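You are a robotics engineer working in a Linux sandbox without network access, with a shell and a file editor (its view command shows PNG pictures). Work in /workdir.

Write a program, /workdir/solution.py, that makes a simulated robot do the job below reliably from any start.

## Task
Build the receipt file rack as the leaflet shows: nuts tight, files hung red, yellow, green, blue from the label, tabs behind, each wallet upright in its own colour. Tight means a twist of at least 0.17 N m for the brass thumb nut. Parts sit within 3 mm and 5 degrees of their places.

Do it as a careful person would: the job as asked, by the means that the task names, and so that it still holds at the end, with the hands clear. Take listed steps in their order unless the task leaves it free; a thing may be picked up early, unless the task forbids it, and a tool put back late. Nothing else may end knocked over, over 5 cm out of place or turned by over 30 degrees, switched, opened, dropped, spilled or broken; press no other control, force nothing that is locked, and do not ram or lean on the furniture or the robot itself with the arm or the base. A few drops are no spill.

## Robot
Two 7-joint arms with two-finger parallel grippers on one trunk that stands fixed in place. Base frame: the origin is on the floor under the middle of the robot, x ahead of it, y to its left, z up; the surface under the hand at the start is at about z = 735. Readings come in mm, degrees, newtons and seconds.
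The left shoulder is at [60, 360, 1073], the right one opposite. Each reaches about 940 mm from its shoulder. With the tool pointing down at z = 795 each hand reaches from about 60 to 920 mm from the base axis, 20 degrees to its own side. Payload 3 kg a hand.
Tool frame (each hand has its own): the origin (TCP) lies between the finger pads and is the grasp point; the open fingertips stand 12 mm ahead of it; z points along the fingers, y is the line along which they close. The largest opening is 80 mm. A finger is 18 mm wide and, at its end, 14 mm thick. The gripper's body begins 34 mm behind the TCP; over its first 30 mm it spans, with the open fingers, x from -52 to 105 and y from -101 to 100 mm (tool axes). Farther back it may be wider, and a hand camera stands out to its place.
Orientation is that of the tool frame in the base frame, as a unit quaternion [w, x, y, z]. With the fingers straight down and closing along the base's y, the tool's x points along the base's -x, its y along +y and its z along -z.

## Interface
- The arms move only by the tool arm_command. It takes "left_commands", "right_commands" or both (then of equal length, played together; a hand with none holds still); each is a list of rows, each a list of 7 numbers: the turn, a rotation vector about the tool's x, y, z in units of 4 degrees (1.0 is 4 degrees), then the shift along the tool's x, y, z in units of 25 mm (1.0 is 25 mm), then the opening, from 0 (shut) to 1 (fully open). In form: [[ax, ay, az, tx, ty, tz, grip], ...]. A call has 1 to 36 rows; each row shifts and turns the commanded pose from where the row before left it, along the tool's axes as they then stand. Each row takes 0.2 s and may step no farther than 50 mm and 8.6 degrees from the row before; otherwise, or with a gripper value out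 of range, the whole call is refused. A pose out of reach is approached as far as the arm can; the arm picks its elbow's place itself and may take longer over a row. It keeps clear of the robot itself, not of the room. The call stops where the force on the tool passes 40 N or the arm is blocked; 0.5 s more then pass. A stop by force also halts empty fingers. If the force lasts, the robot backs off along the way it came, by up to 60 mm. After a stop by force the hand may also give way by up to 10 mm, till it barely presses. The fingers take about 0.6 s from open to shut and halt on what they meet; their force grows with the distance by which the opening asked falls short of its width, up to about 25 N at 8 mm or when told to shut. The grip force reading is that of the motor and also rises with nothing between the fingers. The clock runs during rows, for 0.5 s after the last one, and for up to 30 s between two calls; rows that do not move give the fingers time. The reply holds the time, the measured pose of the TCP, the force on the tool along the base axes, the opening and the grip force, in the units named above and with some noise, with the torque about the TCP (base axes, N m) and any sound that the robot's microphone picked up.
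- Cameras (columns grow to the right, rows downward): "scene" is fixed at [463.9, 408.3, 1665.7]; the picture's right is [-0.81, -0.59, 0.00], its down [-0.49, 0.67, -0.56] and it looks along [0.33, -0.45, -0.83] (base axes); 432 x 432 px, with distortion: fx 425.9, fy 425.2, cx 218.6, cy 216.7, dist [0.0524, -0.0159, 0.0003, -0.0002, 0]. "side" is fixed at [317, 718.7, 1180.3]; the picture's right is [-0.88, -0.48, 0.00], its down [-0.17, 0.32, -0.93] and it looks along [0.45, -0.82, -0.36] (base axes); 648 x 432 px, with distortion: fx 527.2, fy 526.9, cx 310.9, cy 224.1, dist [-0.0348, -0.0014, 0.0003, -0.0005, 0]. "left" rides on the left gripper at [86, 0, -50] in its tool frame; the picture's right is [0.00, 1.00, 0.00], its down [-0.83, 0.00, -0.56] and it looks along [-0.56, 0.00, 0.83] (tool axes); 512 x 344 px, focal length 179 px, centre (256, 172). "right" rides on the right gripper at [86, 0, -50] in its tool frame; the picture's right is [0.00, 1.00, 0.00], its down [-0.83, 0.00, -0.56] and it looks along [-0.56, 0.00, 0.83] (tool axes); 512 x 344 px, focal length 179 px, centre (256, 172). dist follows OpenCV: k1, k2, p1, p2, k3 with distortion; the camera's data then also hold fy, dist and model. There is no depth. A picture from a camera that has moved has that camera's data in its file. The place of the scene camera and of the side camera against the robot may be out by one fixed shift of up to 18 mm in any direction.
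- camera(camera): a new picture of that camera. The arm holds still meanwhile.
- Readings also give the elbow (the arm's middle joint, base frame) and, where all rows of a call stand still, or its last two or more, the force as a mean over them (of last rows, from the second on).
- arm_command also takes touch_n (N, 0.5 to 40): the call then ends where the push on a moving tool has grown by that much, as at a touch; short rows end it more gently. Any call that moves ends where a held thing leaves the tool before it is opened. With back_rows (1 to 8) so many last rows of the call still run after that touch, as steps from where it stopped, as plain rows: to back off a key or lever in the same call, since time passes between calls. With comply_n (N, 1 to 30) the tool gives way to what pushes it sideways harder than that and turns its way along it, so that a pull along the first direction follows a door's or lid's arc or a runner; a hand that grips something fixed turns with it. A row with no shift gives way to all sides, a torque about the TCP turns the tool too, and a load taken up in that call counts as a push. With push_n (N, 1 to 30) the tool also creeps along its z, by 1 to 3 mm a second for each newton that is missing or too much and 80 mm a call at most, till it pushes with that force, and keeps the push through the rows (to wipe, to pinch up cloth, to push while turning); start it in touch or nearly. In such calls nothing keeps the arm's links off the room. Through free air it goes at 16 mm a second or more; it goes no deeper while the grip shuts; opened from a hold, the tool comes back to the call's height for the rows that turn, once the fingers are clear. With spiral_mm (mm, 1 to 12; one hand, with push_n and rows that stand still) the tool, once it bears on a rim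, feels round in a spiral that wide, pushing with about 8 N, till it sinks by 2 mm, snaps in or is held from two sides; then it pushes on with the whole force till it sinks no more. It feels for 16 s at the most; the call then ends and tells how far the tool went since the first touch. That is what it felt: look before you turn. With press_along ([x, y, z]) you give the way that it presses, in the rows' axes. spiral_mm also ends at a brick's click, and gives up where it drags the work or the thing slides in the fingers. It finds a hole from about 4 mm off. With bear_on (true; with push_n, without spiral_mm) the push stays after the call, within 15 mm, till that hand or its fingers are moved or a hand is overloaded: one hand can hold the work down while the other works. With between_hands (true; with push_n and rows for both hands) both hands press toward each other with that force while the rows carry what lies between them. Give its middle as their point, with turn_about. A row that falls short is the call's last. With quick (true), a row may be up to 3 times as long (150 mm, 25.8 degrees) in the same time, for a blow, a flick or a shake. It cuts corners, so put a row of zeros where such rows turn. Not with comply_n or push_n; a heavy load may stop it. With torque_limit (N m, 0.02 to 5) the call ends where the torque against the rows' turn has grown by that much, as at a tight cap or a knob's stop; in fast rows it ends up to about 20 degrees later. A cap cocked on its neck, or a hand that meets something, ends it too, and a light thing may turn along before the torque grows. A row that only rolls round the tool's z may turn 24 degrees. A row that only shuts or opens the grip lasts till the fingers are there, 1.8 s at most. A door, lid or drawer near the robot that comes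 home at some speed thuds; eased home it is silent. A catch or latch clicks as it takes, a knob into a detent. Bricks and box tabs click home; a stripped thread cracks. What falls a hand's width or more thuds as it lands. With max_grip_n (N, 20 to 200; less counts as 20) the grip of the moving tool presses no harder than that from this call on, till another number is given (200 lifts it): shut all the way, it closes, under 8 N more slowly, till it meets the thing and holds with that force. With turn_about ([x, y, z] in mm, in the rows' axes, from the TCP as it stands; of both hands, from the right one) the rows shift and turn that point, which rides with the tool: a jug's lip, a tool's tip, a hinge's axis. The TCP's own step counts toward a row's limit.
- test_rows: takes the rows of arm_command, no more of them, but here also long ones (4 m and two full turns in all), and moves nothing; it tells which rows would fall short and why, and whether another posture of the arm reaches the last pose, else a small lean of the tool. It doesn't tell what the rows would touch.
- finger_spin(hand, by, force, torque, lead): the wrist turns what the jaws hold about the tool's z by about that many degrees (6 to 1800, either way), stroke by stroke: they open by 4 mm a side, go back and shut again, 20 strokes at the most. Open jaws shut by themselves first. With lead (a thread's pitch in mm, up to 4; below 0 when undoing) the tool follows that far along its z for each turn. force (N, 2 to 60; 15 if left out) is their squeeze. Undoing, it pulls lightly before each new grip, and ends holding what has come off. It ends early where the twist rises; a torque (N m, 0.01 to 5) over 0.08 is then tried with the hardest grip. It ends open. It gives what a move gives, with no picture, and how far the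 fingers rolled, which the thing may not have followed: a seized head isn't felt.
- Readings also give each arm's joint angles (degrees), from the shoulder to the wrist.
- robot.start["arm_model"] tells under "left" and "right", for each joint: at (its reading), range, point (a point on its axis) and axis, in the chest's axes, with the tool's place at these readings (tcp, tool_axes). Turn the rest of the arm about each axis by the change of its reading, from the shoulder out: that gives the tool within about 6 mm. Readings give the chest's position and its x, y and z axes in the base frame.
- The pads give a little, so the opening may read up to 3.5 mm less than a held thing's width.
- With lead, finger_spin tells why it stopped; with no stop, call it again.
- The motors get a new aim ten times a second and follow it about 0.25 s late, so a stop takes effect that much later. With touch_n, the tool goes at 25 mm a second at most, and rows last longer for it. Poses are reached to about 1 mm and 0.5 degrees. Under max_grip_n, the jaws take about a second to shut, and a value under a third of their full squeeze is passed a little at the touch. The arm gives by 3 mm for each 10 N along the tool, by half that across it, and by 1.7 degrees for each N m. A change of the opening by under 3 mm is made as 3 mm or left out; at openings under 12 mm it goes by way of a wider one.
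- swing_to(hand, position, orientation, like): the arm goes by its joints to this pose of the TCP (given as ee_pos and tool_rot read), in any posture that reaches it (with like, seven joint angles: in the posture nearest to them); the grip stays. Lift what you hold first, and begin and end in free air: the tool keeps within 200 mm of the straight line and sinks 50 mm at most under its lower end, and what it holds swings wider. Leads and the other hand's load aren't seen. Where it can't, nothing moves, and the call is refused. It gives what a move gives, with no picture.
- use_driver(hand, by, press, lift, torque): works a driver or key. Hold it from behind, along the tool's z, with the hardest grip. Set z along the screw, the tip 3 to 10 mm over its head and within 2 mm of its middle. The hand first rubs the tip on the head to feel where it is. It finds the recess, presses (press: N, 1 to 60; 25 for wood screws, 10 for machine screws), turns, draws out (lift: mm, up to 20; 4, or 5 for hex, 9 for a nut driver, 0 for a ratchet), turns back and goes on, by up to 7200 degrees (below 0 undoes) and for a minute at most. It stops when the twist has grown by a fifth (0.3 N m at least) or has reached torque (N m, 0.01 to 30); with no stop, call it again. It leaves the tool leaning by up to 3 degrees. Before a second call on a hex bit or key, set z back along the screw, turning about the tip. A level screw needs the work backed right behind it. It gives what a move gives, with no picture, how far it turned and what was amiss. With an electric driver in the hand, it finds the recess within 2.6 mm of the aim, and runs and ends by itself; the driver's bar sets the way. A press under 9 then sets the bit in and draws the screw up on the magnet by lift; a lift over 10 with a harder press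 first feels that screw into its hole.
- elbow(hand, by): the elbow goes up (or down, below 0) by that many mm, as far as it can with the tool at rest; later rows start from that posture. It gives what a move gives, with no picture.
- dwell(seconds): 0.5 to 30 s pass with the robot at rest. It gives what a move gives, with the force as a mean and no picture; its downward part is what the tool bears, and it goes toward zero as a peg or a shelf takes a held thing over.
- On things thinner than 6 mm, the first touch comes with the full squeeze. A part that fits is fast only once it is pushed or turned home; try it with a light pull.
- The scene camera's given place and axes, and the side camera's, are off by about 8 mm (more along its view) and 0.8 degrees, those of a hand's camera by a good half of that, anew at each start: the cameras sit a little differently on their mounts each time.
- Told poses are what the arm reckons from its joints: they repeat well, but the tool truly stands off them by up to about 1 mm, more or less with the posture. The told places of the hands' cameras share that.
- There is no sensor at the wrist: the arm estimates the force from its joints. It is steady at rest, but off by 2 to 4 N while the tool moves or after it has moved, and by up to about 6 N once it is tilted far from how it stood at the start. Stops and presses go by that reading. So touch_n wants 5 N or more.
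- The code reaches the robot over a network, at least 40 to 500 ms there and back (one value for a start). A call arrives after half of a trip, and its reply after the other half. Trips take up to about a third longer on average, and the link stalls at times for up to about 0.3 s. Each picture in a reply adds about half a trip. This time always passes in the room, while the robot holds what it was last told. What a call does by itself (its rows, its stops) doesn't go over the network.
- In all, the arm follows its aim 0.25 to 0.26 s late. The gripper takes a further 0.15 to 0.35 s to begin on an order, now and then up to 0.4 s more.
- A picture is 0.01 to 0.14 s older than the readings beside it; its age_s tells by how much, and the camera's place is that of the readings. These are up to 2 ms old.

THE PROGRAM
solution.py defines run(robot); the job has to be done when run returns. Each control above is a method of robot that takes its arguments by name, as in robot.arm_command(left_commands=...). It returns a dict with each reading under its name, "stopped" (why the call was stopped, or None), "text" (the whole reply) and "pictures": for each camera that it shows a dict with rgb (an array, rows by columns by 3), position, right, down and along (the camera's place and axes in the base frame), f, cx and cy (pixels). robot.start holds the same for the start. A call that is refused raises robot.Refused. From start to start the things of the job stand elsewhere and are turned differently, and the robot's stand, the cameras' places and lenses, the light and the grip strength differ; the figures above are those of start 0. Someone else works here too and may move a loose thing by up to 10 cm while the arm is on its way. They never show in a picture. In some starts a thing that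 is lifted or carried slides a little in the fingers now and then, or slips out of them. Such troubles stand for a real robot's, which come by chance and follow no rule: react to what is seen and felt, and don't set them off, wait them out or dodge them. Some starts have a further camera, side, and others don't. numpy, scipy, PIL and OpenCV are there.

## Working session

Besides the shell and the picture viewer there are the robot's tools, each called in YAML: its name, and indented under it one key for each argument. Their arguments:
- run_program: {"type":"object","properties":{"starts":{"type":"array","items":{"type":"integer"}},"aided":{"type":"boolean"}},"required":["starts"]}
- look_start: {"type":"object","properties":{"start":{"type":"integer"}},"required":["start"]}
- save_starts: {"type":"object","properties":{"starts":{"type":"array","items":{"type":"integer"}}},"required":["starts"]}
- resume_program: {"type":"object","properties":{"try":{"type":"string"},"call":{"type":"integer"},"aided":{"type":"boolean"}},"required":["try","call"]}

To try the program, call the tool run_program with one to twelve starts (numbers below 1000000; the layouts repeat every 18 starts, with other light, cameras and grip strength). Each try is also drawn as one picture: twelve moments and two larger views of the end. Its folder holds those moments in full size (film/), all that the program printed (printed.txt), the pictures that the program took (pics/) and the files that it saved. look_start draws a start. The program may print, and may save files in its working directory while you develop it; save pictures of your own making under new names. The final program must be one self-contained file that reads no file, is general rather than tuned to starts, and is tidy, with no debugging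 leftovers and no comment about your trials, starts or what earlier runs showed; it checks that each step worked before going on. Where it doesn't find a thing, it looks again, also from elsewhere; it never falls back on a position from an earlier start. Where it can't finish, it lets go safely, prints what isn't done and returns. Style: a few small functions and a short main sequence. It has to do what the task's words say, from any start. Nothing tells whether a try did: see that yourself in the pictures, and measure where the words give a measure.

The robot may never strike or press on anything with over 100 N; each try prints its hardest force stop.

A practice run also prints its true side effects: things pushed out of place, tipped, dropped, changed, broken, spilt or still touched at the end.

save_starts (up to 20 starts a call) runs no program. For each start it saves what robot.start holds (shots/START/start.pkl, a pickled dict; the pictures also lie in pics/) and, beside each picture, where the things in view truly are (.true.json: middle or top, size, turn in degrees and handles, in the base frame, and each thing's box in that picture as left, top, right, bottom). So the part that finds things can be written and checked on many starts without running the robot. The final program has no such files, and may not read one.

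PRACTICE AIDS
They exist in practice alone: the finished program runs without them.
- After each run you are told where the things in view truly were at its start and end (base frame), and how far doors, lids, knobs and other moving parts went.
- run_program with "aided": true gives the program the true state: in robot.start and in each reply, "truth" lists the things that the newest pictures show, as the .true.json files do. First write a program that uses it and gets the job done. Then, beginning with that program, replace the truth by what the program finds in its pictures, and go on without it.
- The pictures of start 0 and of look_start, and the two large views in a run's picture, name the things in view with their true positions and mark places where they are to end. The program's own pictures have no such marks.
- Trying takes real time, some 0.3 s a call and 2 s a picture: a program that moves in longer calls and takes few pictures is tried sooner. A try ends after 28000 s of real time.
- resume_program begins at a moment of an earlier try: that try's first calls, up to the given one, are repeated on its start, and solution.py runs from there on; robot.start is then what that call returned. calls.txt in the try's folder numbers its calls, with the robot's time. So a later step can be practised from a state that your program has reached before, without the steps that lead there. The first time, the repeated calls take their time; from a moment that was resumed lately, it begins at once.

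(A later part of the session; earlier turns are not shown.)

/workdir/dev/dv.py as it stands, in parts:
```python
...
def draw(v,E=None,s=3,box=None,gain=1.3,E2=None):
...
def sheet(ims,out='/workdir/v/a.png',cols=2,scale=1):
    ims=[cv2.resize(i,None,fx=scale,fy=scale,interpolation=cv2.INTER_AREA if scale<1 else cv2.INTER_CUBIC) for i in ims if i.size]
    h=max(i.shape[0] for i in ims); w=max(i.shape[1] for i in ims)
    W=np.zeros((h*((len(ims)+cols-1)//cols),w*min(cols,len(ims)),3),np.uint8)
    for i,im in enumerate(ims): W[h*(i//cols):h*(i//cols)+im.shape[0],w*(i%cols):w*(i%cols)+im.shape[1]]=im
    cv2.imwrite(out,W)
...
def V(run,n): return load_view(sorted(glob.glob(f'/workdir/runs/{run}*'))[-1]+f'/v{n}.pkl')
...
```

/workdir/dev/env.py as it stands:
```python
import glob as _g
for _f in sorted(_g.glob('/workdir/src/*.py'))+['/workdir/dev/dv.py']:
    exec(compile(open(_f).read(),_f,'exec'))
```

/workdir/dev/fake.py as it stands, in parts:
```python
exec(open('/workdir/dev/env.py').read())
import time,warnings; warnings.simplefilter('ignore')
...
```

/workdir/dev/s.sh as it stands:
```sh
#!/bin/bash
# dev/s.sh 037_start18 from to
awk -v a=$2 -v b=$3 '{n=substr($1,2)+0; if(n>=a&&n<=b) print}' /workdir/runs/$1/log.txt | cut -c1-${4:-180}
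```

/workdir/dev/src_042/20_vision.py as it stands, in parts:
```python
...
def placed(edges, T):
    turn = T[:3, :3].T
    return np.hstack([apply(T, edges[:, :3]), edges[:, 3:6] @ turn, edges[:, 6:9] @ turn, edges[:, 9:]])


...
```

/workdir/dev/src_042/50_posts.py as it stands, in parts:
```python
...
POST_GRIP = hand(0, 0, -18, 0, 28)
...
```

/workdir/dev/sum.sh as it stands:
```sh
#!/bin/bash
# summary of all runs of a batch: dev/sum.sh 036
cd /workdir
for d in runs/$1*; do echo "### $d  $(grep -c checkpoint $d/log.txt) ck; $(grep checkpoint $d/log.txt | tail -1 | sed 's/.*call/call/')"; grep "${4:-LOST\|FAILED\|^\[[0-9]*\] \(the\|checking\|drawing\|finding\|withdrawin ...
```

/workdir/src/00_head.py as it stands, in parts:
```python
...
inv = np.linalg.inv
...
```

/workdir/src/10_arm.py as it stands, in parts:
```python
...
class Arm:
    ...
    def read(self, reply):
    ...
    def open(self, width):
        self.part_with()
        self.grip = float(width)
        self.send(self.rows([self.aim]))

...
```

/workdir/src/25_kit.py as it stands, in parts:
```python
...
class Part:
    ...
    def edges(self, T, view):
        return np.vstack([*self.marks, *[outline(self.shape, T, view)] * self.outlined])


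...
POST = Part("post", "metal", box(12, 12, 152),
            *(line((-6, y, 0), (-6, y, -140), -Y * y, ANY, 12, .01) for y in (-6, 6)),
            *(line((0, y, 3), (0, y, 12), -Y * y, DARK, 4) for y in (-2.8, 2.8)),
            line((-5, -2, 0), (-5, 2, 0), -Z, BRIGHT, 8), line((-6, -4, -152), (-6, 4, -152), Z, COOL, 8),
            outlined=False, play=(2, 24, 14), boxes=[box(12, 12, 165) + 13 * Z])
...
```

View /workdir/v/a.png

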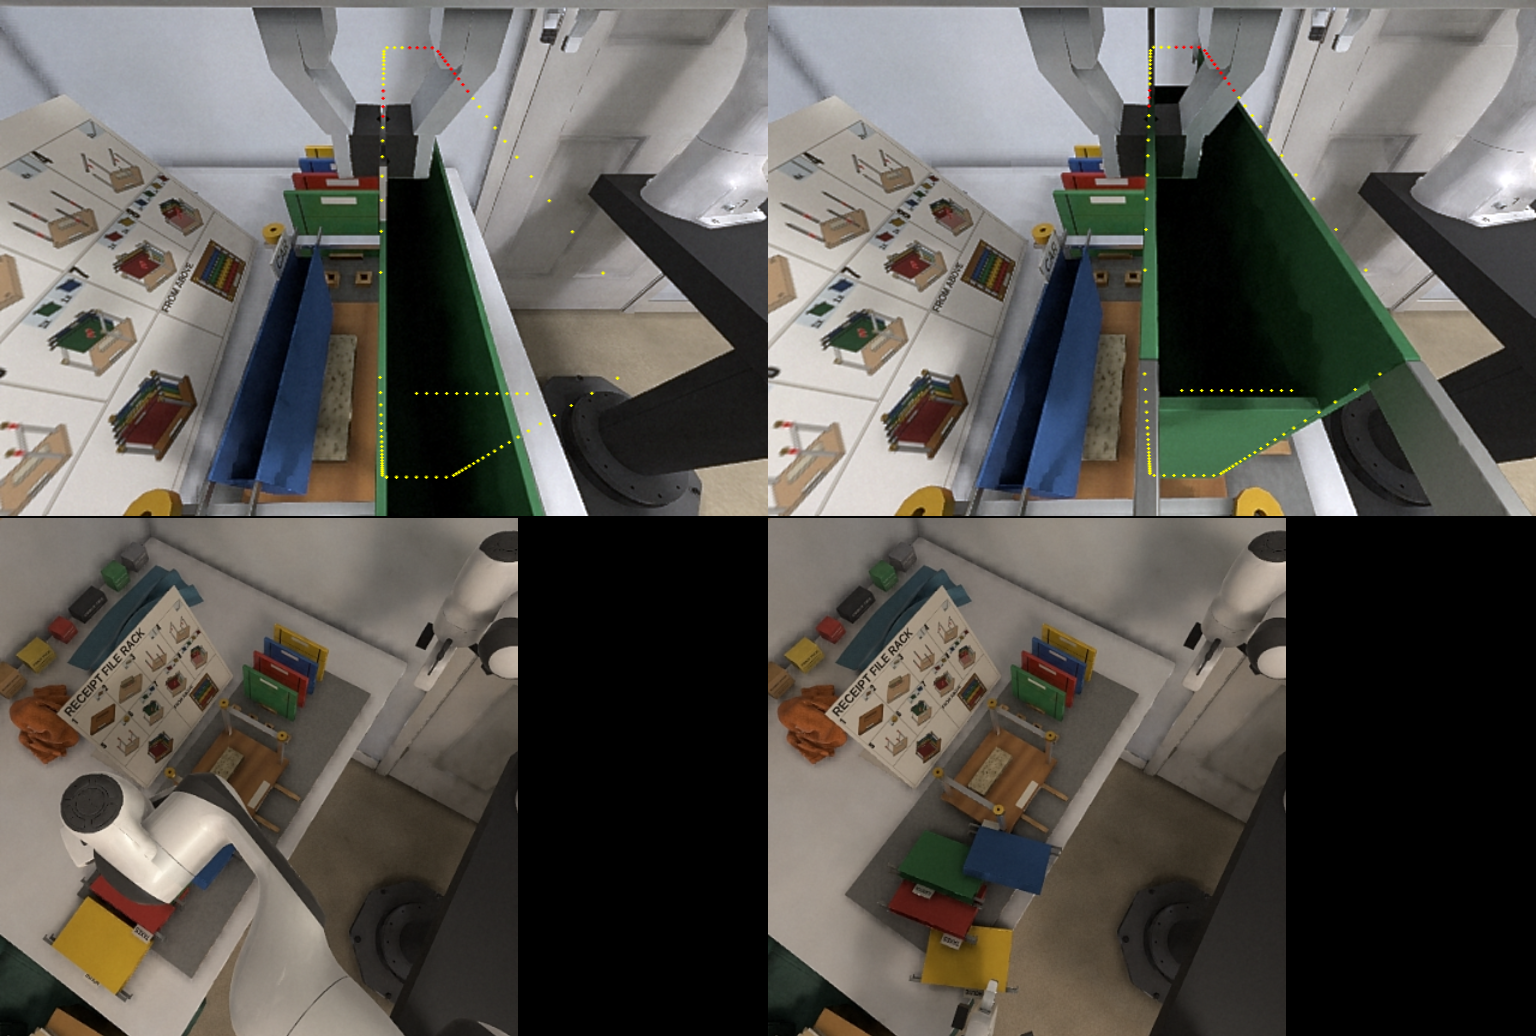

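```bash
cd /workdir; dev/s.sh 054_start82 144 156 200; dev/s.sh 054_start89 200 210 200; dev/s.sh 054_start87 168 182 200; dev/sum.sh 054 170 40 'grip closed|met some|NOT DONE|no room' | grep -A12 -E "start(88|90)"
```

```text
[147] INJECT post 9 10
[152] sight post 152 [-0.11  1.01 -0.52 -0.    0.38 -3.31] 0.5
[152] base 152 [772.2   11.16 766.01  -0.11] 0.99
[154]   r 1  at [691.53 123.51 925.35] err [ 1.17  6.2  21.89] [ 0.5 -1.2  0.3] f [ 0.8 -0.4  0.4] t [ 0.05  0.03 -0.2 ] w 11.7 row 1 (right hand): the force on the tool passed its limit a
[154] the far left post: the right hand met something on its way
[154]   where glide:183 <- move:195 <- plant_post:955 <- set_post:973 <- attempt:1727
[154] REPORT left [ 480.  350. 1040.    0.    0.   -0.] False
[154] REPORT right [692. 124. 925.  -2.  29.   4.] 11.7
[155] TRUTH [([699.0, 128.0, 858.0], -90.0, 5), ([775.0, -168.0, 826.0], -90.0, 0), ([830.0, -168.0, 826.0], -90.0, 0), ([885.0, -168.0, 826.0], -90.0, 0)]
[201] sight post 201 [  6.71   0.06   0.35   0.   -12.97  -0.22] 0.55
[201] base 201 [772.5  -38.09 766.02  -0.1 ] 1.0
[203]   r 9 touch_n=5 at [ 688.03 -143.41  884.87] err [0.11 0.54 0.22] [-0.2  0.   0.1] f [ 1.2 -2.3  2.3] t [0.16 0.21 0.07] w 4.4 
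[204]   r 4 push_n=15 at [ 688.43 -143.51  873.67] err [  0.51   0.44 -10.98] [-0.2 -0.1  0.1] f [ 0.8 -1.4  2.6] t [0.13 0.19 0.04] w 4.4 
[204] post rest -8.96
[208] sight post 208 [-0.    0.64  0.09  0.    0.03 -0.19] 0.39
[208] the near right post: the post cannot be made out in the fingers
[208]   where sight:672 <- plant_post:954 <- set_post:976 <- attempt:1727
[208] REPORT left [ 479.  350. 1040.    0.    0.   -0.] False
[208] REPORT right [ 688. -128.  924.   -0.   41.    0.] 11.6
[209] TRUTH [([854.0, 68.0, 832.0], -90.0, 0), ([690.0, 68.0, 832.0], -90.0, 0), ([748.0, -129.0, 858.0], -101.0, 44), ([885.0, -218.0, 826.0], -90.0, 0)]
[169]   l 9 touch_n=5 at [851.7  119.3  909.74] err [ 0.15  0.35 14.06] [0.2 0.1 0.1] f [ 1.6 -1.2 -0.8] t [0.28 0.01 0.13] w 11.8 row 4 (left hand): TOUCH; the commanded pose now lies on the
[170]   l 4 push_n=10 spiral_mm=3 at [851.8  116.8  908.74] err [ 0.31 -2.2  -1.  ] [ 0.1 -0.9 -1.2] f [4.7 1.  6.4] t [ 0.45 -0.19  0.16] w 11.8 
[170]    TEXT the left tool went since the first touch: [0.1, -2.5, -1.1]
[171]   l 4 push_n=15 at [851.7  116.3  908.64] err [ 0.21 -2.7  -0.1 ] [ 0.3 -0.9 -0.4] f [ 3.6  0.7 14.3] t [ 0.51 -0.14  0.17] w 11.8 
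[171] post rest 14.97
[176] sight post 176 [-0.15  0.37  0.43  0.01 -0.41  0.08] 0.87
[176] base 176 [772.79  13.09 766.02  -0.09] 0.0
[176] base 176 [785.41  85.57 766.02   0.91] 0.0
[176] the far left post: the base is not in sight
[176]   where find_base:814 <- plant_post:954 <- set_post:976 <- attempt:1727
[176] REPORT left [852. 104. 935.  -0.  53.   0.] 11.8
[176] REPORT right [ 480. -350. 1040.   -0.    0.    0.] False
[177] TRUTH [([853.0, 105.0, 874.0], -90.0, 3), ([775.0, -168.0, 826.0], -90.0, 0), ([830.0, -168.0, 826.0], -90.0, 0), ([885.0, -168.0, 826.0], -90.0, 0)]
[178]   l 64 touch_n=5.0 at [851.8  104.5  909.14] err [  0.     0.32 165.08] [-0.1 -0.   0.1] f [ 2.8 -1.5 -1.3] t [0.2  0.12 0.24] w 11.8 row 11 (left hand): TOUCH; the commanded pose now lies on th
[182] swing left [ 0.4  -0.2   0.44] 0.28 [0.6, -20.0, 0.9, 144.7, 0.1, 55.2, 1.3]
### runs/054_start88  16 ck; call 1107 t 1974.4
### runs/054_start89  15 ck; call 1003 t 1915.3
### runs/054_start90  16 ck; call 995 t 2103.1
### runs/054_start92  15 ck; call 868 t 1397.9
### runs/054_start98  23 ck; call 2296 t 3685.5
```

```bash
cd /workdir; dev/s.sh 054_start87 140 168 200; dev/s.sh 054_start87 182 225 160 | grep -v match; dev/s.sh 054_start89 190 201 200; grep -E "^(19[4-9]|20[0-3]) " runs/054_start89/elbow.txt; grep -E "^(15[4-9]|16[0-9]) " runs/054_start87/elbow.txt; cat > /tmp/a.py <<'E'
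exec(open('/workdir/dev/env.py').read())
import re
ims=[]
L=[('054_start82',152),('054_start89',201),('054_start89',208)]
L+=[('054_start87',int(m[1])) for m in re.finditer(r'\[(\d+)\] sight post',open('runs/054_start87/log.txt').read()) if 150<int(m[1])<180]
for run,n in L:
    v=V(run,n); T=v.tool@inv(POST_GRIP); ims.append(draw(v,placed(POST.edges(T,v),T),2)[:,330:700])
sheet(ims,cols=5)
E
python3 /tmp/a.py
```

```text
[140]   r 4 push_n=15 at [691.63 119.26 884.68] err [ 0.69 -0.05 -2.06] [-0.  0.  0.] f [-0.5 -0.4 13.9] t [-0.38  0.17 -0.24] w 11.8 
[140] post rest -0.07
[145] swing right [-0.17 -0.24  0.48] 0.28 [0.6, -20.2, 0.6, 144.9, 0.5, 55.2, 0.9]
[149] post 149 [-0.33  0.02 -0.08 -0.07] 0.78
[156] sight post 156 [  5.17   0.43  -9.97   0.01 -11.6   -0.35] 0.73
[156] base 156 [772.97  13.   766.02  -0.09] 1.0
[159]   l 9 touch_n=5 at [852.   117.1  910.34] err [ 0.31 -1.37 15.17] [-0.7 -0.3 -0.2] f [ 0.4 -1.1 -0.1] t [ 0.18 -0.01  0.07] w 11.8 row 4 (left hand): TOUCH; the commanded pose now lies on the
[160]   l 4 push_n=10 spiral_mm=3 at [850.   117.7  907.34] err [-1.66 -0.78 -3.  ] [-1.  -0.6  3.4] f [ 3.  -1.5  5.8] t [0.15 0.02 0.14] w 11.8 
[160]    TEXT the left tool went since the first touch: [-1.8, 0.6, -2.7]
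[161]   l 4 push_n=15 at [850.5  116.4  907.14] err [-1.16 -2.08 -0.2 ] [-0.8 -0.7  2.4] f [ 3.6 -0.8 13.9] t [0.29 0.28 0.18] w 11.8 
[161] post rest 14.03
[166] sight post 166 [  1.88  -0.42  -1.62  -0.   -13.77   0.21] 0.83
[166] base 166 [772.79  13.09 766.02  -0.09] 1.0
[182] swing left [ 0.4  -0.2   0.44] 0.28 [0.6, -20.0, 0.9, 144.7, 0.1, 55.2, 1.3]
[196] post 196 [-0.61  0.41 -0.15 -0.02] 0.82
[204] sight post 204 [ 0.84  0.3   0.78 -0.   -2.97 -0.19] 0.87
[204] base 204 [772.8   13.   766.03  -0.02] 1.0
[207]   l 9 touch_n=5 at [855.1  118.4  886.04] err [ 0.09 -0.36  0.83] [-0.1 -0.3 -0.1] f [ 0.8 -1.2 -1.4] t [0.16 0.07 0.23] w 11.8 
[208]   l 4 push_n=15 at [856.   118.1  884.64] err [ 0.99 -0.66 -0.57] [-0.2 -0.5 -0.1] f [ 0.6 -0.5 13.1] t [0.18 0.25 0.2 ] w 11.8 
[208] post rest 1.41
[211] == checkpoint 5 call 211 t 284.5
[214] swing left [ 0.    0.   -0.16] 0.26 [0.4, -19.9, 0.9, 144.7, 0.3, 55.3, 1.4]
[218] post 218 [-0.27 -0.16  0.01  0.06] 0.92
[194] post 194 [-0.34 -0.25 -0.1  -0.03] 0.92
[201] sight post 201 [  6.71   0.06   0.35   0.   -12.97  -0.22] 0.55
[201] base 201 [772.5  -38.09 766.02  -0.1 ] 1.0
195 r [ 831. -217.  878.    0.   28.   -0.] elbow [ 338. -309. 1237.] j [ 10.  45.  -0.  90. -14.  18.  23.]
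196 r [ 830. -218.  878.    0.   28.   -0.] elbow [ 337. -309. 1238.] j [ 10.  45.  -1.  90. -14.  17.  23.]
197 r [ 830. -218.  896.    0.   28.   -0.] elbow [ 332. -311. 1247.] j [ 10.  43.  -0.  91. -14.  19.  22.]
198 r [ 830. -218.  925.    0.   28.   -0.] elbow [ 323. -313. 1261.] j [ 10.  40.   0.  91. -14.  22.  22.]
199 r [ 690. -129.  925.    0.   28.    0.] elbow [ 245. -273. 1328.] j [ 30.  24. -11. 118. -24.  13.  43.]
200 r [ 691. -129.  925.    0.   28.    0.] elbow [ 245. -273. 1328.] j [ 29.  24. -11. 118. -24.  13.  43.]
202 r [ 689. -144.  902.   -0.   41.    0.] elbow [ 236. -203. 1299.] j [ 56.  35. -43. 122. -38. -10.  66.]
203 r [ 688. -143.  885.   -0.   41.    0.] elbow [ 241. -192. 1286.] j [ 56.  38. -44. 122. -36. -12.  66.]
154 l [854. 104. 924.  -0.  28.   0.] elbow [ 349.  289. 1206.] j [ 11.  52.  11.  71. -30.  34.  37.]
155 l [854. 104. 924.  -0.  28.   0.] elbow [ 349.  289. 1207.] j [ 11.  51.  11.  71. -30.  34.  37.]
157 l [851. 116. 923.   0.  40.  -0.] elbow [ 339.  281. 1223.] j [ 16.  48.  -0.  81. -40.  16.  51.]
158 l [851. 117. 910.   0.  40.  -0.] elbow [ 342.  279. 1217.] j [ 16.  49.  -1.  81. -40.  14.  51.]
159 l [852. 117. 910.   0.  40.  -1.] elbow [ 342.  280. 1216.] j [ 16.  49.  -1.  81. -40.  14.  51.]
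160 l [850. 118. 907.   4.  40.  -1.] elbow [ 339.  269. 1217.] j [ 19.  49.  -5.  81. -38.  15.  55.]
161 l [850. 116. 907.   3.  40.  -1.] elbow [ 340.  270. 1216.] j [ 19.  50.  -4.  81. -39.  14.  54.]
162 l [849. 118. 923.   3.  40.  -1.] elbow [ 335.  273. 1225.] j [ 19.  48.  -4.  82. -38.  15.  53.]
163 l [851. 119. 934.  -0.  40.   0.] elbow [ 335.  281. 1230.] j [ 16.  47.  -0.  82. -37.  17.  48.]
164 l [852. 104. 934.  -0.  40.   0.] elbow [ 336.  274. 1225.] j [ 18.  48.  -0.  80. -37.  18.  49.]
165 l [852. 104. 934.  -0.  40.   0.] elbow [ 336.  274. 1225.] j [ 18.  48.  -0.  80. -37.  18.  49.]
167 l [851. 119. 913.  -0.  53.   0.] elbow [ 327.  226. 1204.] j [ 34.  53. -30.  82. -53.  -3.  81.]
168 l [852. 119. 912.  -1.  53.   1.] elbow [ 327.  223. 1202.] j [ 35.  54. -31.  82. -54.  -3.  82.]
169 l [852. 119. 910.  -0.  53.   1.] elbow [ 328.  222. 1200.] j [ 36.  54. -31.  82. -53.  -3.  82.]
```

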